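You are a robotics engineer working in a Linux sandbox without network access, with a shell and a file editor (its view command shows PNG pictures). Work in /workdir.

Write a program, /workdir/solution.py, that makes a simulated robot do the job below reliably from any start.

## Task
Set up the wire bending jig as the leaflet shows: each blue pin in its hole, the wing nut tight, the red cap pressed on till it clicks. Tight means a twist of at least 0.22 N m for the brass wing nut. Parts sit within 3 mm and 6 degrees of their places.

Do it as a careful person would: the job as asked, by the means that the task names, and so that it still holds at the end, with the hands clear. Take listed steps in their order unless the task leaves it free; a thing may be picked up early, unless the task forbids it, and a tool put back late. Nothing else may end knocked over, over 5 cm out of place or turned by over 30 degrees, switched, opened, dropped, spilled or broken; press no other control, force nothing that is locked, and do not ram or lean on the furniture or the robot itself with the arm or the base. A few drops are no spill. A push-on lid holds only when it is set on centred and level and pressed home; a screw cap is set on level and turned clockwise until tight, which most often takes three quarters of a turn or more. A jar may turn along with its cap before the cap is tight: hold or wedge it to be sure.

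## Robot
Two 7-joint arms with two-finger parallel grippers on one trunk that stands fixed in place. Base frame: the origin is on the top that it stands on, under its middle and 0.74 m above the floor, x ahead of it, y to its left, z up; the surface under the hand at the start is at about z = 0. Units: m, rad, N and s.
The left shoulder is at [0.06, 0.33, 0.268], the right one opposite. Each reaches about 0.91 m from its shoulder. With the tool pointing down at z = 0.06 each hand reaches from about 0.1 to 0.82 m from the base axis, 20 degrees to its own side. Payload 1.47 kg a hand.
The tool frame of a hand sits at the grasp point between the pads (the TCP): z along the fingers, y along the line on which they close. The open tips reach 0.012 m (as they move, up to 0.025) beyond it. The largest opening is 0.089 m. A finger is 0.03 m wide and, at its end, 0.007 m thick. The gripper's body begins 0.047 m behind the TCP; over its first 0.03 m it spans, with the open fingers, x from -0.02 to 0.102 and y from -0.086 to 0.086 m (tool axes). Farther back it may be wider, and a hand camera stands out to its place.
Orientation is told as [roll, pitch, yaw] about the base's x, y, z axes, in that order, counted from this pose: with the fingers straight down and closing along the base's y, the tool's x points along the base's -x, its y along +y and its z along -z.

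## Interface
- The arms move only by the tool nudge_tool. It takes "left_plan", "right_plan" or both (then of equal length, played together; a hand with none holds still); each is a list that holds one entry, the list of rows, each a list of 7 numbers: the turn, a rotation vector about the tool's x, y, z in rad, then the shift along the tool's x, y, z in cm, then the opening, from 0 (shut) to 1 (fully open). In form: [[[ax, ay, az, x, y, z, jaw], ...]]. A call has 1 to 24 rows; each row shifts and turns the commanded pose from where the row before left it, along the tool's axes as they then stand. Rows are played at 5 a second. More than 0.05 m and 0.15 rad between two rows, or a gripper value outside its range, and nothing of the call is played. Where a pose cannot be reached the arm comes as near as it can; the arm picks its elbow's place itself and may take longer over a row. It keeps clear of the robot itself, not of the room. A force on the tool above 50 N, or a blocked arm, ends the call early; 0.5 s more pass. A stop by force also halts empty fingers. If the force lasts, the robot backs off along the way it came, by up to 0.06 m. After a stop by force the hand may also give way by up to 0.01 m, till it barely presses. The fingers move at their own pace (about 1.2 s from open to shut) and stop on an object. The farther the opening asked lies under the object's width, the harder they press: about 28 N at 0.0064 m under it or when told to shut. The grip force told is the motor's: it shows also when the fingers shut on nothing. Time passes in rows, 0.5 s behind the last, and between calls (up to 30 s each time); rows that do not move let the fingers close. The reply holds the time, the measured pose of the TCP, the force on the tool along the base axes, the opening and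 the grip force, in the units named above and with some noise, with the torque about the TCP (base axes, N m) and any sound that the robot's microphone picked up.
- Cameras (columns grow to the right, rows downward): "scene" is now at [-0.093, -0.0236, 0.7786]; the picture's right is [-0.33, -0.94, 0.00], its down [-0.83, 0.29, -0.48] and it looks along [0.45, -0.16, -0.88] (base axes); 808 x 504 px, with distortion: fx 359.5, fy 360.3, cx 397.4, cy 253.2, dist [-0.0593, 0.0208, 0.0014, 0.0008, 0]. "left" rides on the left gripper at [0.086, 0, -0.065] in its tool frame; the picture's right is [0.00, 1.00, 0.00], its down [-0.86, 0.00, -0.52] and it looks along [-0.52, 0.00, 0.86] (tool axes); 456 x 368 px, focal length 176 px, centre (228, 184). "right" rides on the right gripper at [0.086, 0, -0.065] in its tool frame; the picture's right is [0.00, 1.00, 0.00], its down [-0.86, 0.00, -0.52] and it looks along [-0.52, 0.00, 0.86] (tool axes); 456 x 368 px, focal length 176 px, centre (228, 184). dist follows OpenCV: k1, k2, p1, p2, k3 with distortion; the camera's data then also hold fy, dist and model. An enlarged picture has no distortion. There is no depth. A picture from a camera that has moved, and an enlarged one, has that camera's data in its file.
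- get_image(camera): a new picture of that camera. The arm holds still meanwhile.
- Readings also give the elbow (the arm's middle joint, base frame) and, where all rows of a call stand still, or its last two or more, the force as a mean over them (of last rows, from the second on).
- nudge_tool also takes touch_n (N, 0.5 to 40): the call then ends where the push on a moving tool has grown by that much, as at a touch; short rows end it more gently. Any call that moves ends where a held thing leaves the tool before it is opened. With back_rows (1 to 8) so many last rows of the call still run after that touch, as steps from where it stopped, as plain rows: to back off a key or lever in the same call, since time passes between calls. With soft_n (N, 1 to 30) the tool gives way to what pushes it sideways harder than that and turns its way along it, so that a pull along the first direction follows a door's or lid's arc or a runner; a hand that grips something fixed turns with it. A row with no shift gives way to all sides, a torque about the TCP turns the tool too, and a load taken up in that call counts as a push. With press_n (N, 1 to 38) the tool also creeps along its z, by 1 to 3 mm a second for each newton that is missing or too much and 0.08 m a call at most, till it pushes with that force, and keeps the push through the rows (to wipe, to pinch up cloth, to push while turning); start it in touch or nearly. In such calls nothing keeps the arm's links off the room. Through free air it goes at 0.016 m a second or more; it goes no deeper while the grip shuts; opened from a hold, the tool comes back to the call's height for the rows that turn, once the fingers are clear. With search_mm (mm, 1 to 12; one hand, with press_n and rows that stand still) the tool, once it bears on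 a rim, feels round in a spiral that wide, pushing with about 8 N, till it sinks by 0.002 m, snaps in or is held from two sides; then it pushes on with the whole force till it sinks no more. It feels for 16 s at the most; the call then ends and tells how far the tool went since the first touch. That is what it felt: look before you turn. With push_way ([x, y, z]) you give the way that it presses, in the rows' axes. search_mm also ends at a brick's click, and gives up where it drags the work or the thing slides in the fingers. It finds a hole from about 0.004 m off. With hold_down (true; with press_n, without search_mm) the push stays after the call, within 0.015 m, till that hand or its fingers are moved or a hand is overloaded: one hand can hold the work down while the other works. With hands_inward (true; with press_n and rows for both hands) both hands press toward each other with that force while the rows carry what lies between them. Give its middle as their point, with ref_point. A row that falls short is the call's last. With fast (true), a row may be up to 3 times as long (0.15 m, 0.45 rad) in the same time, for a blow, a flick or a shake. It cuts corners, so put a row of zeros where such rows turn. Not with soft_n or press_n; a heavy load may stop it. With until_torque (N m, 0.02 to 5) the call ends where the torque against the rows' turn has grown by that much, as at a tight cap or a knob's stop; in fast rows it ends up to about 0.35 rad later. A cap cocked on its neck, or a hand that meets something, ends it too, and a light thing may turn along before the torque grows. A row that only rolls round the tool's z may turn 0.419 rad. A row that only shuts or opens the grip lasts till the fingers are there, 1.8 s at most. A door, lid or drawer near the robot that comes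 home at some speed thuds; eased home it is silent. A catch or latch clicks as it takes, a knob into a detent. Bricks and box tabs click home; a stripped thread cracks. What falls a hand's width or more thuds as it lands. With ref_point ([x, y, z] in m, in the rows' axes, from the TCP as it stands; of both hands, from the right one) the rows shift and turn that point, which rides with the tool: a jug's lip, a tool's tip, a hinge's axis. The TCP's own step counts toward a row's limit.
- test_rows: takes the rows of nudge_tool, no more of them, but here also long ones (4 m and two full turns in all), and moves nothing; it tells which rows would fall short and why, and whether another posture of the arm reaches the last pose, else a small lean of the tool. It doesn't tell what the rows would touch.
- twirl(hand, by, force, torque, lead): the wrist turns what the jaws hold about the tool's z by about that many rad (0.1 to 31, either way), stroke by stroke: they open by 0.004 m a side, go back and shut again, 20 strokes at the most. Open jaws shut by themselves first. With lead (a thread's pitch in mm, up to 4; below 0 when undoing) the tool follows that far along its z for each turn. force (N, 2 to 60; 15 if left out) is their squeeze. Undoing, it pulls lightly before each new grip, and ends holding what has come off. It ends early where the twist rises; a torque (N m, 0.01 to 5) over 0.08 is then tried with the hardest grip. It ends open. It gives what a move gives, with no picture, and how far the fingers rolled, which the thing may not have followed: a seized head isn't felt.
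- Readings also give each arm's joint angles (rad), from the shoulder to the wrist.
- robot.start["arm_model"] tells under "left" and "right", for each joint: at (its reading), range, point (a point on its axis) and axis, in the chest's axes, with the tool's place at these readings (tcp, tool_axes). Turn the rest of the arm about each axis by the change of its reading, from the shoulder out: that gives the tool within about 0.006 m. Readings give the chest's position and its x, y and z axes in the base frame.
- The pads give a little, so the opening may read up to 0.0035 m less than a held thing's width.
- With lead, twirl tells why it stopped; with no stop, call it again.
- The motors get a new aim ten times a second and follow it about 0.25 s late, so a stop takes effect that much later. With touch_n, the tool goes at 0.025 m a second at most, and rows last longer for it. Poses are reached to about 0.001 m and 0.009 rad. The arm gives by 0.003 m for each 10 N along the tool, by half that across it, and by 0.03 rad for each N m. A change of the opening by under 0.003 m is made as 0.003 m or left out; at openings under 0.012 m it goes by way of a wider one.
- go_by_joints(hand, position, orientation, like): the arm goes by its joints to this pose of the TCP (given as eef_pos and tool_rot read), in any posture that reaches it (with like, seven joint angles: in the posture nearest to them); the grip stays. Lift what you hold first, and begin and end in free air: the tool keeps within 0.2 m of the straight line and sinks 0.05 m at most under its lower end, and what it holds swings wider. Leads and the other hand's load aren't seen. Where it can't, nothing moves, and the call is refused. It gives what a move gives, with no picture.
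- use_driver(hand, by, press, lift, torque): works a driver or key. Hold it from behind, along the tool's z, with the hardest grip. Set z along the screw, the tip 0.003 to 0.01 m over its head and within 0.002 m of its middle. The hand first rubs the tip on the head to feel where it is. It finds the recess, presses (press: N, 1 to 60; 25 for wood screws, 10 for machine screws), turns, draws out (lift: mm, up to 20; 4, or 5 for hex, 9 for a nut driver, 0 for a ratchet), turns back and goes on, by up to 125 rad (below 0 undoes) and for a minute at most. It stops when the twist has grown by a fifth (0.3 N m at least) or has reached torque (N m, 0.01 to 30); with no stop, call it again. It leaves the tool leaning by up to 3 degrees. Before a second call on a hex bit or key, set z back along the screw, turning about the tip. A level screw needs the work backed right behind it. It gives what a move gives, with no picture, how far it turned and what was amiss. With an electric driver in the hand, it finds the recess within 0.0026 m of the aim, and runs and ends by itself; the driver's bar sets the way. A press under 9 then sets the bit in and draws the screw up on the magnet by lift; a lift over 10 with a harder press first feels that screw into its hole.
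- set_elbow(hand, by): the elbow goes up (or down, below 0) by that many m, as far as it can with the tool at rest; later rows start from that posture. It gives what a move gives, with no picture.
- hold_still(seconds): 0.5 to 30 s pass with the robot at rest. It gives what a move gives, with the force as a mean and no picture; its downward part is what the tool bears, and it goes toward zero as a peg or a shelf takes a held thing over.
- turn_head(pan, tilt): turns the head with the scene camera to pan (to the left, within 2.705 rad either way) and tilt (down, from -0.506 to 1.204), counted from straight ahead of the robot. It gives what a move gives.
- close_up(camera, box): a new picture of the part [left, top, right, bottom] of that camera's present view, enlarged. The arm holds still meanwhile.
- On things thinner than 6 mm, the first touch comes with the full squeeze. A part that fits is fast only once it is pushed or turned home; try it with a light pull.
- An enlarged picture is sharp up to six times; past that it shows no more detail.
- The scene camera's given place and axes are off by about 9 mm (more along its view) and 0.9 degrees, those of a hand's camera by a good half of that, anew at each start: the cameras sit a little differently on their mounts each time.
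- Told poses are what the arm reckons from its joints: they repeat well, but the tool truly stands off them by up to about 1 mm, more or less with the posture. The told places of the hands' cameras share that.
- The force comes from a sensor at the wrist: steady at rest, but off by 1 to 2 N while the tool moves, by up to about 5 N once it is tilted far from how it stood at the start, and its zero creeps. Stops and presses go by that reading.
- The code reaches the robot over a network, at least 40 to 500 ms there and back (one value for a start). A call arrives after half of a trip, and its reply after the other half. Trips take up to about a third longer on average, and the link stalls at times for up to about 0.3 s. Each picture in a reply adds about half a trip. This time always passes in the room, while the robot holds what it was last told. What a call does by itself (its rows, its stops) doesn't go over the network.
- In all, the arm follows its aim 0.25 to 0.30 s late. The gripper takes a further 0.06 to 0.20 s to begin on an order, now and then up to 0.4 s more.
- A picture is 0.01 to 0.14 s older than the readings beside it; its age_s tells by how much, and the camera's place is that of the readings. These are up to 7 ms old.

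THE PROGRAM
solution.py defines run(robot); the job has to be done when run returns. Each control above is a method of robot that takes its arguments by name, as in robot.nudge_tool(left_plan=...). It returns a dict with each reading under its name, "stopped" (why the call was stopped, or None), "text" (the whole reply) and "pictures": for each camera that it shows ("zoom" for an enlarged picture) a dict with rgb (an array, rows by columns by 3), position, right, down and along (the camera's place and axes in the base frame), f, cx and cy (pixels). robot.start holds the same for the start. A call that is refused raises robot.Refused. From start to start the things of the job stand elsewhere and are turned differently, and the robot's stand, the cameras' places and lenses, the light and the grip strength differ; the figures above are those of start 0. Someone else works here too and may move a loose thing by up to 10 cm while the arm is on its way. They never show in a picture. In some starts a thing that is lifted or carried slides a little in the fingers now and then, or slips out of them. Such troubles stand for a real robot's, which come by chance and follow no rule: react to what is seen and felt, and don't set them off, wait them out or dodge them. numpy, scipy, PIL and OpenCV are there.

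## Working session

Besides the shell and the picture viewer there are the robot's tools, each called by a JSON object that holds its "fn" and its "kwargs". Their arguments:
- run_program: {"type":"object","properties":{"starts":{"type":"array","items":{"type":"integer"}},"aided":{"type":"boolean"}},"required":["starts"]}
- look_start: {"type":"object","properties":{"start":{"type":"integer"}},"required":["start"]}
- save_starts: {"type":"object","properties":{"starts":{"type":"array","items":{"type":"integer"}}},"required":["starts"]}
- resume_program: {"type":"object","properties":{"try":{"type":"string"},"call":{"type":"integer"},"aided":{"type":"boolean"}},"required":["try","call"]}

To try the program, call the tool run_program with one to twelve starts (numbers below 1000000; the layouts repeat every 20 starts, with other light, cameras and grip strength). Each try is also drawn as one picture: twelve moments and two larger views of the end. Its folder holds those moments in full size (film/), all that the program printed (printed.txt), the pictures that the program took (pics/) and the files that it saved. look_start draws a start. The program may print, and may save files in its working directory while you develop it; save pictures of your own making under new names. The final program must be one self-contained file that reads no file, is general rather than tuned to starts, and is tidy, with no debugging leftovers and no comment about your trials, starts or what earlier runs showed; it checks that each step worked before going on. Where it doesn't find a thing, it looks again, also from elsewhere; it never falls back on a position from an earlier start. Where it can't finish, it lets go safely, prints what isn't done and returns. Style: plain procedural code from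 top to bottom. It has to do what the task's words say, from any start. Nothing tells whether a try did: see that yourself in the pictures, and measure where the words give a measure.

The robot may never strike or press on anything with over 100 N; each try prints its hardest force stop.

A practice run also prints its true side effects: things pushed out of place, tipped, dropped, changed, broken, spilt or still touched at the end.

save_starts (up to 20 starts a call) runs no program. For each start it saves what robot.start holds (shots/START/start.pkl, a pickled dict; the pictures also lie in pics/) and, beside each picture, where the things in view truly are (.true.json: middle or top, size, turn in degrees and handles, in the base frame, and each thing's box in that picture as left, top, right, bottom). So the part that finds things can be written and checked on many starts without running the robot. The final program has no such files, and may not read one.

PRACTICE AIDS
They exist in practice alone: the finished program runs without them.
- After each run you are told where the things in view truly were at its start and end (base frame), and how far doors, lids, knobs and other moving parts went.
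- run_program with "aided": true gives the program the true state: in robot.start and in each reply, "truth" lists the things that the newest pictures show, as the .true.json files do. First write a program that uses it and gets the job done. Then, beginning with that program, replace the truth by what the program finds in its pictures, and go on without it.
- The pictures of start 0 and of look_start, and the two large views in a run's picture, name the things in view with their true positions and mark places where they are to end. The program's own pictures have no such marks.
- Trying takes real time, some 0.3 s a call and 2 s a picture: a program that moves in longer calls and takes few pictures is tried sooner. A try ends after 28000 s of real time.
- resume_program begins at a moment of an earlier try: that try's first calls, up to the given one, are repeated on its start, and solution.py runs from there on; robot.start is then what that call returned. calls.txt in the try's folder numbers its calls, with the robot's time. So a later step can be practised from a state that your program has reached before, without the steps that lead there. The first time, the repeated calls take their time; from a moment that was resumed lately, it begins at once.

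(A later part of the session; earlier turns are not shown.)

```bash
cd /workdir && cat src/s03_pic.py src/s04_search.py
```

```text
# ---------------------------------------------------------------- pictures

def make_view(picture, camera, told):
    """A picture with its camera's pose as told and as corrected; tones are log brightness and two log colour ratios."""
    colours = cv2.GaussianBlur(picture["rgb"].astype(np.float32), (0, 0), 0.8) + 10
    logs = np.log(colours)
    tones = np.dstack([logs.mean(2), logs[..., [0, 2]] - logs[..., 1:2] - camera["balance"]])
    return dict(told=told, camera=told @ camera["mount"], f=picture["f"], centre=np.array([picture["cx"], picture["cy"]]) - 0.5,
                tones=tones.astype(np.float32), colours=colours, blockers=[], heights=None)


def project(view, points):
    local = apply(inverse(view["camera"]), points)
    return view["centre"] + view["f"] * local[..., :2] / np.maximum(local[..., 2:], 1e-3)


def sample(image, pixels):
    pixels = pixels.astype(np.float32)
    return cv2.remap(image, pixels[..., 0], pixels[..., 1], cv2.INTER_LINEAR, borderMode=cv2.BORDER_REPLICATE)


def in_frame(view, pixels, margin=2):
    rows, columns = view["tones"].shape[:2]
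    return ((pixels > margin) & (pixels < np.array([columns, rows]) - 1 - margin)).all(-1)


def unblocked(view, points):
    """Which points neither the fingers nor anything on the map hides in this view."""
    free, toward = np.ones(len(points), bool), view["camera"][:3, 3] - points
    for planes in view["blockers"]:
        enter, leave = ray_spans(planes, points, toward)
        free &= ~((enter < leave) & (leave > 0) & (enter < 1))
    if view["heights"] is not None:
        sights = points[:, None] + unit(toward)[:, None] * np.geomspace(3 * MM, 0.08, 20)[:, None]
        free &= (sights[..., 2] > height_at(view["heights"], sights) - MM).all(1)
    return free


def paint_map(view, paint):
    """How much each pixel looks like that paint, from 0 to 1."""
    if paint not in view:
        view[paint] = paint_of(view["tones"], paint).astype(np.float32)
    return view[paint]


def paint_of(tones, paint):
    light, red, blue = cv2.split(cv2.GaussianBlur(tones, (0, 0), 0.7))
    if paint == "blue":
        return ramp(blue - red, 0.4, 0.7) * ramp(blue, 0.1, 0.25)
    if paint == "green":
        return ramp(-red, 0.2, 0.4) * ramp(-blue, -0.05, 0.05)
    if paint == "red":
        return ramp(red + 0.8 * blue, 0.25, 0.5) * ramp(red, 0.3, 0.5)
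    if paint == "orange":
        return ramp(red, 0.4, 0.55)
    if paint == "yellow":
        return ramp(-blue - 1.3 * red, 0.25, 0.5) * ramp(red, -0.1, 0.0)
    if paint == "brass":
        return ramp(-blue - 1.3 * red, 0.12, 0.3) * ramp(red, -0.1, 0.0)
    around = np.median(light)
    neutral = ramp(np.hypot(red, blue), 0.3, 0.15)
    return neutral * (ramp(light - around, 0.05, 0.4) if paint == "white" else ramp(around - light, 0.0, 0.6))


# ---------------------------------------------------------------- fitting a shape to pictures

def edge_matches(model, frame, view, reach):
    """For each visible edge sample the best picture edge within reach (m) along its normal."""
    eye = view["camera"][:3, 3]
    index, outline = visible_edges(model, apply(inverse(frame), eye))
    points = apply(frame, model["at"][index])
    pixels = project(view, points)
    tangent = project(view, points + MM * model["along"][index] @ frame[:3, :3].T) - pixels
    scale = view["f"] / max(apply(inverse(view["camera"]), frame[:3, 3])[2], 0.05)
    size = length(tangent) / (scale * MM) * model["length"][index] / MM
    tangent = unit(tangent)
    normal = tangent[:, ::-1] * [1, -1]
    outward = project(view, points + MM * (model["n1"][index] + model["n2"][index]) @ frame[:3, :3].T) - pixels
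    normal *= np.where((normal * outward).sum(1) < 0, -1, 1)[:, None]
    keep = in_frame(view, pixels) & unblocked(view, points)
    if keep.sum() < 4:
        return None
    index, outline, points, pixels, tangent, normal, size = (a[keep] for a in (index, outline, points, pixels, tangent, normal, size))
    step = max(0.5, reach * scale / 10)
    gap = int(np.ceil(1.2 / step))
    count = int(np.ceil(reach * scale / step)) + 1
    offsets = np.arange(-count - gap, count + gap + 1) * step
    line = pixels[:, None] + offsets[None, :, None] * normal[:, None]
    spread = [tangent[:, None] * k * min(2.0, 0.4 * MM * scale) for k in (-1, 0, 1)]
    profile = sum(sample(view["colours"], line + s) for s in spread) @ np.array([[0.33, 1.3, 0], [0.33, -1.3, -1.3], [0.33, 0, 1.3]])
    change = length(profile[:, 2 * gap:] - profile[:, :-2 * gap])
    strength = change / profile[:, gap:-gap, 0]
    if "paint" in model:
        painted = sum(sample(paint_map(view, model["paint"]), line + s) for s in spread) / 3
        within, beyond = painted[:, :-2 * gap], painted[:, 2 * gap:]
        favour = (1 + np.clip(2 * (within - beyond), -0.7, 1.0)) * (1 - 0.5 * np.minimum(within, beyond))
        strength *= np.where((outline & model["painted"][index])[:, None], favour, 1)
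    offsets = offsets[gap:-gap]
    peak = (change[:, 1:-1] >= change[:, :-2]) & (change[:, 1:-1] > change[:, 2:])
    merit = np.where(peak, np.sqrt(strength[:, 1:-1]), 0) * np.exp(-(offsets[1:-1] / (reach * scale)) ** 2)
    rows, best = np.arange(len(merit)), merit.argmax(1) + 1
    before, top, after = change[rows, best - 1], change[rows, best], change[rows, best + 1]
    offset = offsets[best] + step * np.clip(0.5 * (before - after) / np.minimum(before - 2 * top + after, -1e-9), -1, 1)
    clarity = np.where(merit.max(1) > 0, ramp(strength[rows, best], 0.02, 0.12), 0)
    return dict(points=points, normal=normal, pixels=pixels, offset=offset, clarity=clarity, scale=scale,
                outline=outline, weight=size * np.where(outline, 1.0, 0.7))


def refine(model, frame, views, reaches=(3, 2, 1.4, 1, 0.7, 0.5, 0.5), hold=None):
    """Pull a pose onto the picture edges. hold is (pose, tolerances of turn and shift along the base axes)."""
    for reach in reaches:
        slopes, misses, weights = [], [], []
        for view in views:
            match = edge_matches(model, frame, view, reach * MM)
            if match is None:
                continue
            local = apply(inverse(view["camera"]), match["points"])
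            push = np.c_[match["normal"], -(match["normal"] * local[:, :2]).sum(1) / local[:, 2]] * view["f"] / local[:, 2:]
            push = push @ view["camera"][:3, :3].T / match["scale"]
            slopes.append(np.c_[np.cross(match["points"] - frame[:3, 3], push), push])
            misses.append(match["offset"] / match["scale"])
            weights.append(match["weight"] * match["clarity"])
        if not slopes:
            return frame
        slopes, misses, weights = np.vstack(slopes), np.concatenate(misses), np.concatenate(weights)
        noise = 0.35 * reach * MM
        stiffness, pull = np.diag(1 / np.array([0.3] * 3 + [0.01] * 3) ** 2), np.zeros(6)
        if hold is not None:
            firm = np.diag(1 / np.asarray(hold[1]) ** 2)
            stiffness = stiffness + firm
            pull = firm @ np.r_[turn_of(hold[0][:3, :3] @ frame[:3, :3].T), hold[0][:3, 3] - frame[:3, 3]]
        move = np.zeros(6)
        for _ in range(4):
            trust = 0.2 * weights / (1 + ((misses - slopes @ move) / noise) ** 2) / noise ** 2
            move = np.linalg.solve(slopes.T @ (slopes * trust[:, None]) + stiffness, slopes.T @ (trust * misses) + pull)
        frame = pose(frame[:3, 3] + move[3:], turn(move[:3]) @ frame[:3, :3])
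    return frame


def silhouette(view, solids):
    mask = np.zeros(view["tones"].shape[:2], np.uint8)
    for corners in solids:
        cv2.fillConvexPoly(mask, cv2.convexHull(project(view, corners).clip(-9000, 9000).round().astype(np.int32)), 1)
    return mask


def agreement(model, frame, views):
    """The lengths (mm) of a shape's edges that the pictures do and don't bear out; inner edges may well be too faint."""
    lengths = np.zeros(2)
    for view in views:
        blur = max(0.35 * MM, 1.3 * length(frame[:3, 3] - view["camera"][:3, 3]) / view["f"])
        match = edge_matches(model, frame, view, 1.5 * blur)
        if match is not None and match["outline"].any():
            near, outline = match["clarity"] * np.exp(-(match["offset"] / match["scale"] / blur) ** 2), match["outline"]
            inner = cKDTree(match["pixels"][outline]).query(match["pixels"])[0] / match["scale"] > MM + blur
            lengths += np.array([near * (outline | inner), (1 - near) * (outline + 0.3 * inner)]) @ match["weight"]
    return lengths


def settle(model, frame, views, tolerances):
    """The best of several fits that start at or near frame and keep to it within tolerances, and the share of its edges borne out."""
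    nudges = np.vstack([np.eye(6), -np.eye(6)]) * np.minimum(tolerances, [0.1] * 3 + [1.5 * MM] * 3)
    starts = [frame] + [pose(frame[:3, 3] + nudge[3:], turn(nudge[:3]) @ frame[:3, :3]) for nudge in nudges]
    fits = [refine(model, start, views, (1.4, 1, 0.7, 0.5), (frame, tolerances)) for start in starts]
    fits.append(refine(model, frame, views, hold=(frame, tolerances)))
    lengths = np.array([agreement(model, fit, views) for fit in fits])
    best = (lengths @ [1, -1]).argmax()
    return fits[best], lengths[best, 0] / max(lengths[best].sum(), 30.0)


def top_view(view, image, centre, half):
    """A map of the view spread on the level of centre, 2 mm to the cell (rows run along x), and the cells' places."""
    xs, ys = (centre[i] + np.arange(-half[i], half[i], 2 * MM) for i in (0, 1))
    points = np.dstack([*np.meshgrid(xs, ys, indexing="ij"), np.full((len(xs), len(ys)), centre[2])])
    pixels = project(view, points)
    return sample(image, pixels) * in_frame(view, pixels), points


def spot_plate(view, centre, half, yaws):
    """The plate's pose where its pattern of dark holes fits best, and how well."""
    light, points = top_view(view, view["tones"][..., 0], centre, half)
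    light = cv2.GaussianBlur(light, (0, 0), 1.0)
    around = np.min([np.roll(light, cells, axis) for cells in (-6, 6) for axis in (0, 1)], axis=0)
    dark = cv2.GaussianBlur(ramp(around - light, 0, 0.2), (0, 0), 1.0)
    best = (-1, None)
    for yaw in yaws:
        kernel = np.zeros((141, 141), np.float32)
        cells = np.round(HOLES @ about("z", yaw).T / (2 * MM)).astype(int) + 70
        kernel[cells[:, 0], cells[:, 1]] = 1 / len(HOLES)
        score = cv2.filter2D(dark, -1, kernel, borderType=cv2.BORDER_CONSTANT)
        if score.max() > best[0]:
            best = (score.max(), pose(points[np.unravel_index(score.argmax(), score.shape)], about("z", yaw)))
    return best


def find_holes(view, plate, holes, reach):
    """The numbers of the holes whose rims show within reach (m) of their expected places, and their pixels."""
    step, count = 0.25 * MM, int((HOLE_RADIUS + 2 * MM + reach) / (0.25 * MM))
    patch = (grid(*[np.arange(-count, count + 1)] * 2, [0]) * step).reshape(2 * count + 1, -1, 3)
    rim = length(patch)
    band = np.exp(-((rim - HOLE_RADIUS) / step) ** 2)
    kernels = [(band * patch[..., i] / np.maximum(rim, step) / band.sum()).astype(np.float32) for i in (0, 1)]
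    numbers, pixels = [], []
    for number, place in enumerate(holes):
        border = apply(plate, place + circle(HOLE_RADIUS / MM + 1, 0, count=8))
        if not (in_frame(view, project(view, border)).all() and unblocked(view, border).all()):
            continue
        light = cv2.GaussianBlur(sample(view["tones"][..., 0], project(view, apply(plate, place + patch))), (0, 0), 1.0)
        slopes = np.gradient(light)
        soften = np.hypot(*slopes) + 0.03
        score = sum(cv2.filter2D(s / soften, -1, k) for s, k in zip(slopes, kernels)) * (rim < reach)
        i, j = np.unravel_index(score.argmax(), score.shape)
        if score[i, j] > 0.3 and rim[i, j] < reach - 2 * step:
            top = np.maximum(score[i - 2:i + 3, j - 2:j + 3] - 0.8 * score[i, j], 0)
            middle = (patch[i - 2:i + 3, j - 2:j + 3] * top[..., None]).sum((0, 1)) / top.sum()
            numbers.append(number)
            pixels.append(project(view, apply(plate, place + middle)))
    return numbers, np.array(pixels).reshape(-1, 2)


def fit_holes(view, plate, holes, pixels):
    def misses(x):
        return (project(view, apply(plate @ pose(x[3:], turn(x[:3])), holes)) - pixels).ravel()
    x = least_squares(misses, np.zeros(6), loss="soft_l1", f_scale=0.3).x
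    return plate @ pose(x[3:], turn(x[:3]))


def trial_turns(symmetry):
    """Orientations that cover all the ways in which a part can lie."""
    if symmetry == "flat":
        return np.concatenate([about("z", np.radians(np.arange(0, 360, 2))) @ about("y", pitch) for pitch in (0, -0.1, 0.1)])
    axes = sphere_points(300 if symmetry in ("round", "ends") else 110)
    axes = np.vstack([UP, axes])
    axes = axes[axes[:, 2] > -0.05] if symmetry == "ends" else axes
    spins = {"half": np.arange(0, np.pi, np.pi / 10), "none": np.arange(0, 2 * np.pi, np.pi / 10)}.get(symmetry, [0.0])
    tilts = turn(unit(np.cross(UP, axes)) * np.arccos(axes[:, 2:]))
    return np.concatenate([tilts @ about("z", spin) for spin in spins])


def templates(model):
    """For many lines of sight: edge samples, points inside the painted outline and points just outside it."""
    if "templates" not in model:
        sights, rows, chance = sphere_points(260), [], np.random.default_rng(0)
        for sight in sights:
            index, outline = visible_edges(model, sight)
            size = model["length"][index] * np.linalg.norm(np.cross(model["along"][index], sight), axis=1) * np.where(outline, 1.0, 0.6)
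            edge = index[np.searchsorted(np.cumsum(size), (np.arange(40) + 0.5) / 40 * size.sum())]
            border = np.cumsum(size * (outline & model["painted"][index]) + 1e-9)
            rim = index[np.searchsorted(border, (np.arange(14) + 0.5) / 14 * border[-1])]
            out = unit(np.cross(model["along"][rim], sight))
            out *= np.sign((out * (model["n1"][rim] + model["n2"][rim])).sum(1))[:, None]
            rows.append((model["at"][edge], model["along"][edge], model["at"][rim] - 2.2 * MM * out, model["at"][rim] + 2.2 * MM * out))
        model["templates"] = (cKDTree(sights), *(np.array(column) for column in zip(*rows)))
    return model["templates"]


def evidence(view, paint, centre, count):
    """The view re-aimed at centre, a mm to the pixel: eight maps of edges by direction, then paint and its lack."""
    eye = view["camera"][:3, 3]
    sight = unit(centre - eye)
    right = unit(np.cross(view["camera"][:3, 1], sight))
    axes = np.array([right, np.cross(sight, right), sight])
    steps = (np.arange(-2 * count, 2 * count + 2) - 0.5) * 0.5 * MM
    pixels = project(view, centre + steps[None, :, None] * axes[0] + steps[:, None, None] * axes[1])
    inside = in_frame(view, pixels).astype(np.float32)
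    tones = cv2.GaussianBlur(sample(view["tones"], pixels), (0, 0), 0.8)
    down, across = np.gradient(tones, axis=(0, 1))
    xx, xy, yy = (across * across).sum(2), (across * down).sum(2), (down * down).sum(2)
    heading, strength = 0.5 * np.arctan2(2 * xy, xx - yy), np.sqrt(xx + yy)
    strength = ramp(strength - 0.8 * cv2.GaussianBlur(strength, (0, 0), 3), 0.0, 0.03) * inside
    size, spread = (2 * count + 1,) * 2, cv2.getStructuringElement(cv2.MORPH_ELLIPSE, (5, 5))
    maps = [cv2.GaussianBlur(cv2.dilate((strength * np.cos(heading - k * np.pi / 8) ** 8).astype(np.float32), spread), (0, 0), 1.5) for k in range(8)]
    painted = sample(paint_map(view, paint), pixels) * inside
    maps += [painted, 1 - painted]
    return np.array([cv2.resize(m, size, interpolation=cv2.INTER_AREA) for m in maps]), axes, np.linalg.norm(centre - eye)


def search(model, views, centre, spread, count=10):
    """The few most promising poses of a part within spread (m) of centre."""
    turns = trial_turns(model["symmetry"])
    tree, edges, tangents, inner, outer = templates(model)
    reach = int(spread / (2 * MM))
    half = int(model["radius"] / MM * 1.3) + 4 * reach + 6
    places = grid(*[np.arange(-reach, reach + 1)] * 3) * 2 * MM
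    places = places[length(places) <= spread]
    total = np.zeros((len(turns), len(places)), np.float32)
    for view in views:
        maps, axes, distance = evidence(view, model["paint"], centre, half)
        nearest = tree.query(-axes[2] @ turns)[1]
        local = np.concatenate([edges[nearest], inner[nearest], outer[nearest]], 1) @ (axes @ turns).transpose(0, 2, 1)
        cells = np.round(local[..., :2] * distance / (distance + local[..., 2:]) / MM).astype(int).clip(2 * reach - half, half - 2 * reach) + half - 2 * reach
        flat = tangents[nearest] @ (axes @ turns).transpose(0, 2, 1)
        layer = np.c_[np.round(np.arctan2(flat[..., 0], -flat[..., 1]) * 8 / np.pi).astype(int) % 8,
                      np.full(inner[nearest].shape[:2], 8), np.full(outer[nearest].shape[:2], 9)]
        windows = np.lib.stride_tricks.sliding_window_view(maps, (4 * reach + 1,) * 2, axis=(1, 2))
        response = np.zeros((len(turns), 4 * reach + 1, 4 * reach + 1), np.float32)
        for k in range(layer.shape[1]):
            response += windows[layer[:, k], cells[:, k, 1], cells[:, k, 0]]
        shifts = np.round(places @ axes[:2].T / MM).astype(int).clip(-2 * reach, 2 * reach) + 2 * reach
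        total += response[:, shifts[:, 1], shifts[:, 0]]
    chosen = []
    for number in np.argsort(-total.max(1))[:300]:
        frame = pose(centre + places[total[number].argmax()], turns[number])
        if all(turn_apart(model, frame, other) > 0.45 for other in chosen):
            chosen.append(frame)
            if len(chosen) == count:
                break
    return chosen


def turn_apart(model, a, b):
    """The angle between two poses of a part, its symmetry aside."""
    if model["symmetry"] in ("round", "ends"):
        angle = angle_between(a[:3, 2], b[:3, 2])
        return min(angle, np.pi - angle) if model["symmetry"] == "ends" else angle
    spins = (0, np.pi) if model["symmetry"] == "half" else (0,)
    return min(np.linalg.norm(turn_of(a[:3, :3].T @ b[:3, :3] @ about("z", spin))) for spin in spins)


def likeness(model, frame, views):
    """From 0 to 1: how well the pictures bear out a part's edges, the paint within its outline and the lack of it without."""
    tree, _, _, inner, outer = templates(model)
    contrasts = []
    for view in views:
        nearest = tree.query(unit(apply(inverse(frame), view["camera"][:3, 3])))[1]
        inside, outside = apply(frame, inner[nearest]), apply(frame, outer[nearest])
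        seen = in_frame(view, project(view, inside)) & unblocked(view, (inside + outside) / 2)
        painted = sample(paint_map(view, model["paint"]), project(view, np.array([inside, outside])))
        contrasts += list((painted[0] - painted[1])[seen])
    found, missed = agreement(model, frame, views)
    return found / max(found + missed, 45.0) * (0.4 + 0.6 * ramp(np.sum(contrasts) / max(len(contrasts), 6), 0.0, 0.5))


def landings(model, frame, view, floor):
    """The poses along the line of sight at which a part comes to lie on the floor map."""
    frames = shifted(frame, np.arange(-80, 60)[:, None] * MM * unit(frame[:3, 3] - view["camera"][:3, 3]))
    clear = headroom(floor, frames, model["corners"]) > -0.5 * MM
    return list(frames[:-1][clear[:-1] & ~clear[1:]]) or [frame]


def locate(model, views, centre, spread, floor=None):
    """The pose of a part near centre that fits the views best, and its likeness. With a floor map, one view will do."""
    def polish(frame, reaches):
        if floor is None:
            return refine(model, frame, views, reaches)
        for reach in reaches:
            frame = min(landings(model, frame, views[0], floor), key=lambda other: apart(other, frame))
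            frame = refine(model, frame, views, [reach], hold=(frame, [9, 9, 9, 9, 9, MM]))
        return frame

    def merit(frame):
        upright = floor is not None and abs(frame[2, 2]) > 0.995
        return agreement(model, frame, views) @ [1.0 + 0.08 * upright, -1.0]

    frames = search(model, views, centre, spread)
    if floor is not None:
        frames = [landing for frame in frames for landing in landings(model, frame, views[0], floor)]
    frames = sorted((polish(frame, (4, 3, 2, 1.4, 1)) for frame in frames), key=merit)
    best = max((polish(frame, (2, 1.4, 1, 0.7, 0.5)) for frame in frames[-3:]), key=merit)
    if floor is None:
        best = settle(model, best, views, [1.0] * 3 + [0.02] * 3)[0]
    return best, likeness(model, best, views)
```

```bash
cd /workdir && cat src/s05_arm.py src/s06_move.py src/s07_look.py
```

```text
# ---------------------------------------------------------------- the room as a map of heights, a mm to the cell

MAP_CORNER = np.array([-0.2, -0.95])
MAP_CELLS = (1050, 1900)
SIDE_ROOMS = (2, 5, 10)
UNSEEN = [box((680, 860), (-950, 950), (0, 1500)), box((150, 680), (-800, 800), (0, 140))]


def stamp(heights, corners):
    """Raise the map to the top of a solid."""
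    low = np.clip(((corners.min(0)[:2] - MAP_CORNER) / MM).astype(int), 0, MAP_CELLS)
    high = np.clip(((corners.max(0)[:2] - MAP_CORNER) / MM).astype(int) + 2, 0, MAP_CELLS)
    cells = grid(np.arange(low[0], high[0]), np.arange(low[1], high[1]), [0]) * MM + np.r_[MAP_CORNER, 0]
    enter, leave = ray_spans(faces(corners), cells, UP[None])
    patch = heights[low[0]:high[0], low[1]:high[1]]
    np.maximum(patch, np.where(enter < leave, leave, 0).reshape(patch.shape), out=patch)


def height_at(heights, points):
    cells = ((points[..., :2] - MAP_CORNER) / MM + 0.5).astype(int)
    return heights[cells[..., 0].clip(0, MAP_CELLS[0] - 1), cells[..., 1].clip(0, MAP_CELLS[1] - 1)]


def disc(radius):
    return cv2.getStructuringElement(cv2.MORPH_ELLIPSE, (2 * radius + 1,) * 2)


def solids_of(job, without=None):
    """The solids of every known part but one."""
    return [apply(part["frame"], corners) for part in job["parts"] if part is not without and part["frame"] is not None
            for corners in PARTS[part["kind"]]["solids"]]


def heights_of(job, without=None):
    heights = job["ground"].copy()
    for corners in solids_of(job, without):
        stamp(heights, corners)
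    return heights


def room_of(job, without=None):
    """The map as it is, widened by each of SIDE_ROOMS, and widened by the radius of an arm."""
    heights = heights_of(job, without)
    near = np.dstack([cv2.dilate(heights, disc(side)) for side in SIDE_ROOMS])
    wide = cv2.resize(cv2.dilate(near[::10, ::10, -1], disc(5)), MAP_CELLS[::-1], interpolation=cv2.INTER_NEAREST)
    return dict(bare=heights, near=near, wide=wide)


def headroom(heights, frames, points, needs=0.0):
    """For each frame, the least height of its points over the map."""
    placed = apply(frames, points)
    return (placed[..., 2] - height_at(heights, placed) - needs).min(-1)


# ---------------------------------------------------------------- the arms

DOWNWARD = np.diag([-1.0, 1.0, -1.0])
MAST = (np.array([[0.0, 0.0, 0.0]]), np.array([[-0.06, 0.0, 0.8]]), np.array([0.06]))
LINK_RADII = np.array([0.06, 0.06, 0.06, 0.055, 0.06, 0.055, 0.055, 0.05, 0.045])
PARKING = np.array([1.1, -0.25, -2.8, 1.75, 0.0, 1.2, 0.0])


def facing(yaw, pitch=0.0):
    """The tool's axes with its camera on the side that yaw points away from, raised by pitch."""
    return about("z", yaw) @ about("y", pitch) @ DOWNWARD


def arm_of(start, hand):
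    model, chest = start["arm_model"][hand], pose(start["chest position"], np.array(start["chest axes"]).T)
    axes = unit(np.array(model["axis"]) @ chest[:3, :3].T)
    return dict(hand=hand, at=np.array(model["at"]), limits=np.array(model["range"]), points=apply(chest, model["point"]),
                axes=axes, crosses=np.cross(np.eye(3), axes[:, None]),
                tool=chest @ pose(model["tcp"], np.array(model["tool_axes"]).T))


def chain(arm, angles):
    """For rows of joint angles: the tool's poses, and a point on each joint's axis with its direction."""
    change = (angles - arm["at"])[..., None, None]
    turns = np.eye(3) + np.sin(change) * arm["crosses"] + (1 - np.cos(change)) * (arm["crosses"] @ arm["crosses"])
    turned, offset, points, axes = np.tile(np.eye(3), (len(angles), 1, 1)), 0, [], []
    for joint in range(7):
        points.append(turned @ arm["points"][joint] + offset)
        axes.append(turned @ arm["axes"][joint])
        turned = turned @ turns[:, joint]
        offset = points[-1] - turned @ arm["points"][joint]
    return pose(offset, turned) @ arm["tool"], np.stack(points, 1), np.stack(axes, 1)


def plain_posture(arm, tools):
    """A first guess of the joint angles: the elbow up, the arm turned toward the wrist."""
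    wrists = tools[:, :3, 3] - 0.25 * tools[:, :3, 2] - arm["points"][0]
    angles = np.tile([0.0, -0.2, 0.0, 2.1, 0.0, 1.1, 0.0], (len(tools), 1))
    angles[:, 0] = np.arctan2(wrists[:, 1], wrists[:, 0]) * arm["axes"][0, 2]
    reached, _, axes = chain(arm, angles)
    angles[:, 6] = np.arctan2((np.cross(reached[:, :3, 1], tools[:, :3, 1]) * axes[:, 6]).sum(1),
                              (reached[:, :3, 1] * tools[:, :3, 1]).sum(1))
    return angles


def solve(arm, tools, near=None):
    """Joint angles for a stack of tool poses, and which of them reach their pose well within the joints' ranges."""
    angles = plain_posture(arm, tools) if near is None else np.tile(near, (len(tools), 1))
    damping = np.diag([1, 1, 4, 1, 2, 1, 1]) * 2e-4
    for _ in range(16):
        reached, points, axes = chain(arm, angles)
        miss = np.c_[tools[:, :3, 3] - reached[:, :3, 3], 0.3 * turn_of(tools[:, :3, :3] @ np.swapaxes(reached[:, :3, :3], 1, 2))]
        slopes = np.concatenate([np.cross(axes, reached[:, None, :3, 3] - points), 0.3 * axes], 2)
        step = np.linalg.solve(slopes @ np.swapaxes(slopes, 1, 2) + damping, slopes @ miss[..., None])[..., 0]
        angles = angles + step / np.maximum(np.abs(step).max(1, keepdims=True) / 0.4, 1)
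    if near is None:
        angles[:, 6] = (angles[:, 6] + np.pi) % (2 * np.pi) - np.pi
    slack = np.minimum(angles - arm["limits"][:, 0], arm["limits"][:, 1] - angles).min(1)
    return angles, (length(miss) < MM) & (slack > 0.08)


def skeleton(arm, angles):
    """The tool's poses and the ends of the arm's links, from its foot to its flange."""
    tools, points, axes = chain(arm, angles)
    bend = points[:, 4] + axes[:, 4] * ((points[:, 3] - points[:, 4]) * axes[:, 4]).sum(1, keepdims=True)
    upward, aside = points[:, 2] - points[:, 0], points[:, 0] + 0.075 * axes[:, 1] * arm["axes"][0, 2]
    ends = [points[:, 0] * [1, 1, 0], points[:, 0], aside, aside + 0.4 * upward, points[:, 0] + 0.7 * upward, points[:, 3], bend, points[:, 4],
            tools[:, :3, 3] - 0.27 * tools[:, :3, 2], tools[:, :3, 3] - 0.17 * tools[:, :3, 2]]
    return tools, np.stack(ends, 1)


def gaps(points, starts, ends, radii):
    """Distances from points (..., n, 3) to the nearest of some capsules (..., m, 3)."""
    spans, offsets = (ends - starts)[..., None, :, :], points[..., None, :] - starts[..., None, :, :]
    share = np.clip((offsets * spans).sum(-1) / (spans * spans).sum(-1), 0, 1)
    return (length(offsets - share[..., None] * spans) - radii).min(-1)


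def arm_room(job, hand, angles, room):
    """For rows of joint angles, how far the arm keeps off the room, itself and the parked other arm."""
    other = job[other_hand(hand)]
    tools, ends = skeleton(job[hand], angles)
    parked = skeleton(other, PARKING[None])[1][0]
    starts, stops, radii = np.vstack([parked[:-1], MAST[0]]), np.vstack([parked[1:], MAST[1]]), np.r_[LINK_RADII, MAST[2]]
    links = np.concatenate([ends[:, 5:], (ends[:, 4:-1] + ends[:, 5:]) / 2], 1)
    girths = np.tile(LINK_RADII[4:], 2)
    gripper = apply(tools, gripper_points(0.02, WIDEST)[0][::16])
    own = ends[:, :5], ends[:, 1:6], LINK_RADII[:5]
    return np.min([(links[..., 2] - height_at(room["wide"], links) - girths).min(1),
                   (gaps(links, starts, stops, radii) - girths).min(1), gaps(gripper, starts, stops, radii).min(1),
                   gaps(gripper, *own).min(1), (gaps(ends[:, 7:], *own) - LINK_RADII[6:]).min(1)], axis=0)


def other_hand(hand):
    return HANDS[1 - HANDS.index(hand)]


def reach_costs(job, hand, tools, room):
    """How awkward each tool pose is for the hand, there and a little above (infinite if out of reach), and its angles."""
    costs = np.zeros(len(tools))
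    for lift in (0.07, 0.0):
        angles, reached = solve(job[hand], shifted(tools, lift * UP))
        spare = arm_room(job, hand, angles, room)
        costs += np.where(reached & (spare > 0.008), 2 * ramp(spare, 0.05, 0.008), np.inf)
    costs += 1.5 * ramp(np.abs(angles[:, 5]), 0.35, 0.1) + ramp(np.abs(angles[:, 6]), 2.4, 3.0) + 0.3 * np.abs(angles[:, 4])
    costs += 1.5 * ramp(length(tools[:, :2, 3] - job[hand]["points"][0, :2]), 0.45, 0.85)
    for who, tool in job["refused"]:
        alike = (apart(tools, tool) < 0.1) & (length(turn_of(tools[:, :3, :3] @ tool[:3, :3].T)) < 0.5)
        costs += 4 * alike * (who == hand)
    return costs, angles


# ---------------------------------------------------------------- moving

def note(job, reply):
    job["now"] = reply
    job["snaps"] += "snap" in reply["text"].partition("heard:")[2].partition("\n")[0]
    return reply


def tool_of(job, hand):
    now = job["now"]
    return pose(now[hand + "_eef_pos"], Rotation.from_euler("xyz", now[hand + "_tool_rot"]).as_matrix() @ DOWNWARD)


def joints_of(job, hand):
    return np.array(job["now"][hand + "_joint angles"])


def opening_of(job, hand):
    return job["now"][hand + "_opening"]


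def play(job, hand, rows, **options):
    """Play rows of a turn (rad) and a shift (m) in the tool's axes with the opening last asked; returns the reply."""
    plan = [[*map(float, row[:3]), *map(float, 100 * np.array(row[3:])), float(job[hand]["jaw"] / WIDEST)] for row in rows]
    return note(job, job["robot"].nudge_tool(**{hand + "_plan": [plan]}, **options))


def slide(job, hand, goal, pace=0.03, **options):
    """Move the tool straight to goal by pace (m) a row; tells whether it got there."""
    arm = job[hand]
    spin, way = turn_of(arm["aim"][:3, :3].T @ goal[:3, :3]), goal[:3, 3] - arm["aim"][:3, 3]
    count = int(np.clip(np.ceil(max(length(way) / pace, length(spin) / 0.12)), 1, 24))
    rows = [[*spin / count, *way / count @ arm["aim"][:3, :3] @ turn(spin * k / count)] for k in range(count)]
    stopped = play(job, hand, rows, **options)["stopped"]
    there = not stopped and apart(tool_of(job, hand), goal) < 3 * MM
    arm["aim"] = goal if there else tool_of(job, hand)
    return there


def rise(job, hand, by, pace=0.03):
    return slide(job, hand, shifted(job[hand]["aim"], by * UP), pace)


def set_jaw(job, hand, opening):
    """Open or shut the fingers and wait for them."""
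    if opening != job[hand]["jaw"]:
        job[hand]["jaw"] = min(opening, WIDEST)
        play(job, hand, np.zeros((3, 6)))


def swing(job, hand, goal, angles):
    """Go by the joints to goal; tells whether the tool got there."""
    orientation = Rotation.from_matrix(goal[:3, :3] @ DOWNWARD).as_euler("xyz")
    try:
        reply = note(job, job["robot"].go_by_joints(hand=hand, position=goal[:3, 3].tolist(),
                                                    orientation=orientation.tolist(), like=angles.tolist()))
    except job["robot"].Refused:
        return False
    there = not reply["stopped"] and apart(tool_of(job, hand), goal) < 3 * MM
    job[hand]["aim"] = goal if there else tool_of(job, hand)
    return there


def swing_is_clear(job, hand, start, end, room):
    """Whether the joints can go straight from start to end with gripper, load and arm clear of everything."""
    arm = job[hand]
    path = np.linspace(start, end, int(np.abs(end - start).max() / 0.03) + 3)
    points = gripper_points(round(opening_of(job, hand), 2))[0]
    if arm["held"] is not None:
        points = np.vstack([points, apply(arm["hold"], PARTS[arm["held"]["kind"]]["skin"])])
    return (headroom(room["near"][..., -1], chain(arm, path)[0], points).min() > 0.014
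            and arm_room(job, hand, path, room).min() > 0)


def legs(arm, start, end):
    """A straight move of the joints, cut into pieces in which the tool strays little from a line."""
    places = chain(arm, np.linspace(start, end, 21))[0][:, :3, 3]
    stray = gaps(places, places[:1], places[-1:] + 1e-6, 0.0).max() / 0.13
    sink = (min(places[0, 2], places[-1, 2]) - places[:, 2].min()) / 0.03
    angles = np.linspace(start, end, int(np.sqrt(max(stray, sink))) + 2)[1:]
    return list(zip(chain(arm, angles)[0], angles))


def route(job, hand, goal, angles, room):
    """The lowest clear way to goal: a pose straight above the tool, then poses to go to by the joints with their angles."""
    arm, here, joints = job[hand], job[hand]["aim"], joints_of(job, hand)
    levels = np.arange(0.0, 0.36, 0.025)
    starts, ends = (shifted(tool, np.maximum(levels - tool[2, 3], 0)[:, None] * UP) for tool in (here, goal))
    (first, first_fine), (last, last_fine) = solve(arm, starts, joints), solve(arm, ends, angles)
    first_fine |= apart(starts, here) == 0
    for k in np.flatnonzero(first_fine & last_fine):
        if swing_is_clear(job, hand, first[k], last[k], room):
            return starts[k], legs(arm, first[k], last[k])[:-1] + [(ends[k], last[k])]
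    for posture in ([-0.2, 0.0, 2.1, 0.0, 1.1], [-0.4, 0.0, 1.9, 0.0, 1.55]):
        for share in (0.5, 0.2, 0.8):
            middle = np.r_[(joints[0] + joints[2]) * (1 - share) + (angles[0] + angles[2]) * share, posture, (joints[6] + angles[6]) / 2]
            up = next((k for k in np.flatnonzero(first_fine) if swing_is_clear(job, hand, first[k], middle, room)), None)
            down = next((k for k in np.flatnonzero(last_fine) if swing_is_clear(job, hand, middle, last[k], room)), None)
            if up is not None and down is not None:
                return starts[up], legs(arm, first[up], middle) + legs(arm, middle, last[down])[:-1] + [(ends[down], last[down])]
    return None, []


def travel(job, hand, goal, angles, room):
    """Take the tool through free air to goal, the other arm parked first; tells whether it got there."""
    if goal is not job[hand]["park"]:
        park(job, other_hand(hand))
    job[hand]["parked"] = False
    above, stages = route(job, hand, goal, angles, room)
    there = (above is not None
             and (apart(above, job[hand]["aim"]) < MM or slide(job, hand, above))
             and all(swing(job, hand, *stage) for stage in stages)
             and (apart(goal, job[hand]["aim"]) < MM or slide(job, hand, goal, 0.02)))
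    if not there:
        job["refused"].append((hand, goal))
    return there


def park(job, hand):
    """Swing an arm out to its own side, clear of the work and of the scene camera's view."""
    arm = job[hand]
    if not arm["parked"] and not travel(job, hand, arm["park"], PARKING, room_of(job)):
        rise(job, hand, max(0.3 - arm["aim"][2, 3], 0.02))
        if not swing(job, hand, arm["park"], PARKING):
            raise RuntimeError(f"the {hand} arm cannot get out of the way")
    arm["parked"] = True


def new_job(robot):
    job = dict(robot=robot, now=robot.start, refused=[], mirages=[], snaps=0, ground=np.zeros(MAP_CELLS, np.float32),
               parts=[dict(kind=kind, frame=None, done=False, rest=np.inf, fails=0) for _, kind, _ in STEPS])
    for corners in UNSEEN:
        stamp(job["ground"], corners)
    for name in HANDS + ("scene",):
        picture = robot.start["pictures"][name]
        lens = dict(f=picture["f"], centre=np.array([picture["cx"], picture["cy"]]), size=np.array(picture["rgb"].shape[1::-1]))
        job[name] = dict(lens=lens, mount=np.eye(4), balance=np.zeros(2))
    for hand in HANDS:
        arm = arm_of(robot.start, hand)
        job[hand].update(arm, park=chain(arm, PARKING[None])[0][0], parked=False, aim=tool_of(job, hand), jaw=WIDEST, held=None)
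    return job


# ---------------------------------------------------------------- taking pictures

def enlarge(job, name, told, target, half):
    """An enlarged picture of half (m) to each side of target, from a camera that is told to be at that pose."""
    whole = dict(job[name]["lens"], camera=told @ job[name]["mount"])
    reach = np.clip(half * whole["f"] / length(target - told[:3, 3]) / whole["size"][0], 1 / 12, 1 / 2) * whole["size"]
    middle = np.clip(project(whole, target), reach, whole["size"] - reach)
    reply = job["robot"].close_up(camera=name, box=[int(round(v)) for v in (*(middle - reach), *(middle + reach))])
    return make_view(reply["pictures"]["zoom"], job[name], told)


def hand_view(job, hand, target, half, heights=None):
    note(job, job["robot"].hold_still(seconds=0.5))
    tool = tool_of(job, hand)
    blockers = [faces(apply(tool, solid)) for solid in finger_solids(opening_of(job, hand))[:4]]
    return dict(enlarge(job, hand, tool @ LENS, target, half), blockers=blockers, heights=heights)


def scene_view(job, target, half, heights=None):
    return dict(enlarge(job, "scene", job["scene"]["told"], target, half), heights=heights)


def looking_at(target, axes, distance):
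    """The tool poses with these axes from which the hand's camera looks straight at target."""
    return pose(target - axes @ (LENS[:3, 3] + distance * LENS[:3, 2]), axes)


# ---------------------------------------------------------------- the plate, the cameras' mounts and the surroundings

def read_plate(view, rough):
    """The plate's pose by this picture alone, the holes that show and their pixels."""
    plate = spot_plate(view, rough[:3, 3], (0.16, 0.18), turn_of(rough[:3, :3])[2] + np.radians([-2, 0, 2]))[1]
    for reach, least in ((7 * MM, 10), (5 * MM, 10), (2.5 * MM, 21)):
        numbers, pixels = find_holes(view, plate, HOLES, reach)
        if len(numbers) < least:
            return None
        plate = fit_holes(view, plate, HOLES[numbers], pixels)
    return plate, HOLES[numbers], pixels


def set_balance(camera, view, plate):
    """The plate is grey: its colour in the picture gives the camera's colour cast."""
    camera["balance"] = camera["balance"] + np.median(sample(view["tones"], project(view, apply(plate, BLANKS))[None])[0, :, 1:], 0)


def find_plate(job):
    """The plate's rough pose from the scene camera, looked for with the head turned several ways."""
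    for pan in (0.0, 0.3, -0.3):
        note(job, job["robot"].turn_head(pan=pan, tilt=1.07))
        picture = job["robot"].get_image(camera="scene")["pictures"]["scene"]
        axes = Rotation.from_matrix(np.array([picture["right"], picture["down"], picture["along"]]).T).as_matrix()
        job["scene"]["told"] = pose(picture["position"], axes)
        middle = about("z", pan) @ np.array([0.37, 0.0, PLATE_TOP])
        view = scene_view(job, middle, 0.4)
        score, plate = spot_plate(view, middle, (0.25, 0.36), np.radians(np.arange(-20, 21, 2)))
        if score > 0.6:
            return plate
    raise RuntimeError("the plate is nowhere to be seen")


def map_of(job, fixtures, extras):
    heights = np.zeros(MAP_CELLS, np.float32)
    for corners in [apply(job["plate"], solid) for solid in fixtures] + extras:
        stamp(heights, corners)
    return heights


def find_leaflet(job):
    """The room that the leaflet and its prop take up, by the bright outline of the sheet."""
    view = scene_view(job, apply(job["plate"], [0.25, 0, 0.1]), 0.4)
    places = grid(np.arange(0.12, 0.24, 3 * MM), np.arange(-0.22, 0.22, 4 * MM), np.radians(np.arange(-6, 7, 2)))
    frames = job["plate"] @ pose(places * [1, 1, 0] + (3 * MM - PLATE_TOP) * UP, about("z", places[:, 2]) @ about("y", 0.515))
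    outlines = [np.vstack([grid([0], np.arange(-180, 181, 40), [-out, 302 + out]), grid([0], [-210 - out, 210 + out], np.arange(20, 300, 40))])
                for out in (-2, 2)]
    inside, outside = (sample(view["tones"][..., 0], project(view, apply(frames, outline * MM))) for outline in outlines)
    rough = frames[(inside - outside).clip(0, 0.3).mean(1).argmax()]
    sheet = refine(LEAFLET, rough, [view], (4, 3, 2, 2), hold=(rough, [0.01, 0.005, 0.03, 0.01, 0.01, MM]))
    corners = apply(sheet, LEAFLET["corners"])
    return np.vstack([corners, corners * [1, 1, 0] + [0.06, 0, 0]])


def add_cloth(job):
    """Put the shirt beside the board on the map, as a heap that rises steeply from its orange outline."""
    middle = apply(job["plate"], [-0.03, 0.63, -0.033])
    view = scene_view(job, middle, 0.35)
    orange, points = top_view(view, paint_map(view, "orange"), middle, (0.24, 0.195))
    outline = cv2.morphologyEx(cv2.morphologyEx((orange > 0.5).astype(np.uint8), cv2.MORPH_OPEN, disc(4)), cv2.MORPH_CLOSE, disc(12))
    heap = np.minimum(1.5 * 2 * MM * cv2.distanceTransform(outline, cv2.DIST_L2, 5), 0.13).repeat(2, 0).repeat(2, 1)
    low = ((points[0, 0, :2] - MAP_CORNER) / MM).astype(int)
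    patch = job["ground"][low[0]:low[0] + heap.shape[0], low[1]:low[1] + heap.shape[1]]
    np.maximum(patch, heap[:patch.shape[0], :patch.shape[1]], out=patch)


def calibrate_hand(job, hand):
    """Look at the plate from several sides and solve for the camera's mount and the plate's pose, which is returned."""
    arm, room, sights = job[hand], room_of(job), []
    middle = apply(job["plate"], hole(2, 2))
    outward = np.arctan2(*(arm["points"][0] - middle)[1::-1])
    for yaw, pitch, aside in ((-2.0, 0, 0), (-1.0, 0.6, 0), (0, 0, 0.06), (0, 0, -0.06), (1.0, 0.6, 0), (2.0, 0, 0),
                              (1, 0, 0), (-1, 0, 0), (0, -0.25, 0)):
        axes = facing(outward + yaw, pitch)
        tool = looking_at(middle + aside * axes[:, 1], axes, 0.22)
        costs, angles = reach_costs(job, hand, tool[None], room)
        if len(sights) < 6 and np.isfinite(costs[0]) and travel(job, hand, tool, angles[0], room):
            view = hand_view(job, hand, middle, 0.15)
            reading = read_plate(view, job["plate"])
            if reading is not None:
                sights.append((view, *reading))
    if len(sights) < 4:
        raise RuntimeError(f"the {hand} camera cannot make out the plate")

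    def poses(x):
        return pose(x[3:6], turn(x[:3])), job["plate"] @ pose((x[6], x[7], 0), about("z", x[8]))

    def misses(x):
        mount, plate = poses(x)
        return np.concatenate([(project(dict(view, camera=view["told"] @ mount), apply(plate, holes)) - pixels).ravel()
                               for view, _, holes, pixels in sights] + [x[:3] * 150])

    arm["mount"], plate = poses(least_squares(misses, np.zeros(9), loss="soft_l1", x_scale=0.01).x)
    set_balance(arm, *sights[0][:2])
    return plate


def calibrate_scene(job):
    """Correct the scene camera's mount by the plate, whose pose the hands have measured."""
    view = scene_view(job, job["plate"][:3, 3], 0.2)
    reading = read_plate(view, job["plate"])
    if reading is None:
        raise RuntimeError("the scene camera cannot make out the plate")

    def misses(x):
        seen = project(dict(view, camera=view["told"] @ pose(x[3:], turn(x[:3]))), apply(job["plate"], reading[1]))
        return np.r_[(seen - reading[2]).ravel() / 0.15, x[:3] / 0.02, x[3:] / 0.01]

    x = least_squares(misses, np.zeros(6), loss="soft_l1", x_scale=0.01).x
    job["scene"]["mount"] = pose(x[3:], turn(x[:3]))
    set_balance(job["scene"], view, reading[0])


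def get_bearings(job):
    """Measure the plate and the cameras, and map all that stays where it is."""
    for hand in HANDS:
        park(job, hand)
    job["plate"] = find_plate(job)
    unknown = [box((-200, 150), (-480, 480), (-36, 30)), box((-200, 200), (430, 800), (-36, 100)),
               np.vstack([box((130, 360), (-350, 350), (-36, -35)), box((270, 360), (-350, 350), (-36, 245))])]
    job["ground"] = map_of(job, FIXTURES, [apply(job["plate"], solid) for solid in unknown])
    left, right = (calibrate_hand(job, hand) for hand in HANDS)
    job["plate"] = pose((left + right)[:3, 3] / 2, turn(turn_of(left[:3, :3]) / 2 + turn_of(right[:3, :3]) / 2))
    park(job, HANDS[-1])
    calibrate_scene(job)
    job["leaflet"] = find_leaflet(job)
    job["ground"] = map_of(job, FIXTURES, [job["leaflet"]])
    job["floor"] = cv2.erode(map_of(job, FIXTURES[:2], [job["leaflet"]]), disc(2))
    add_cloth(job)
```

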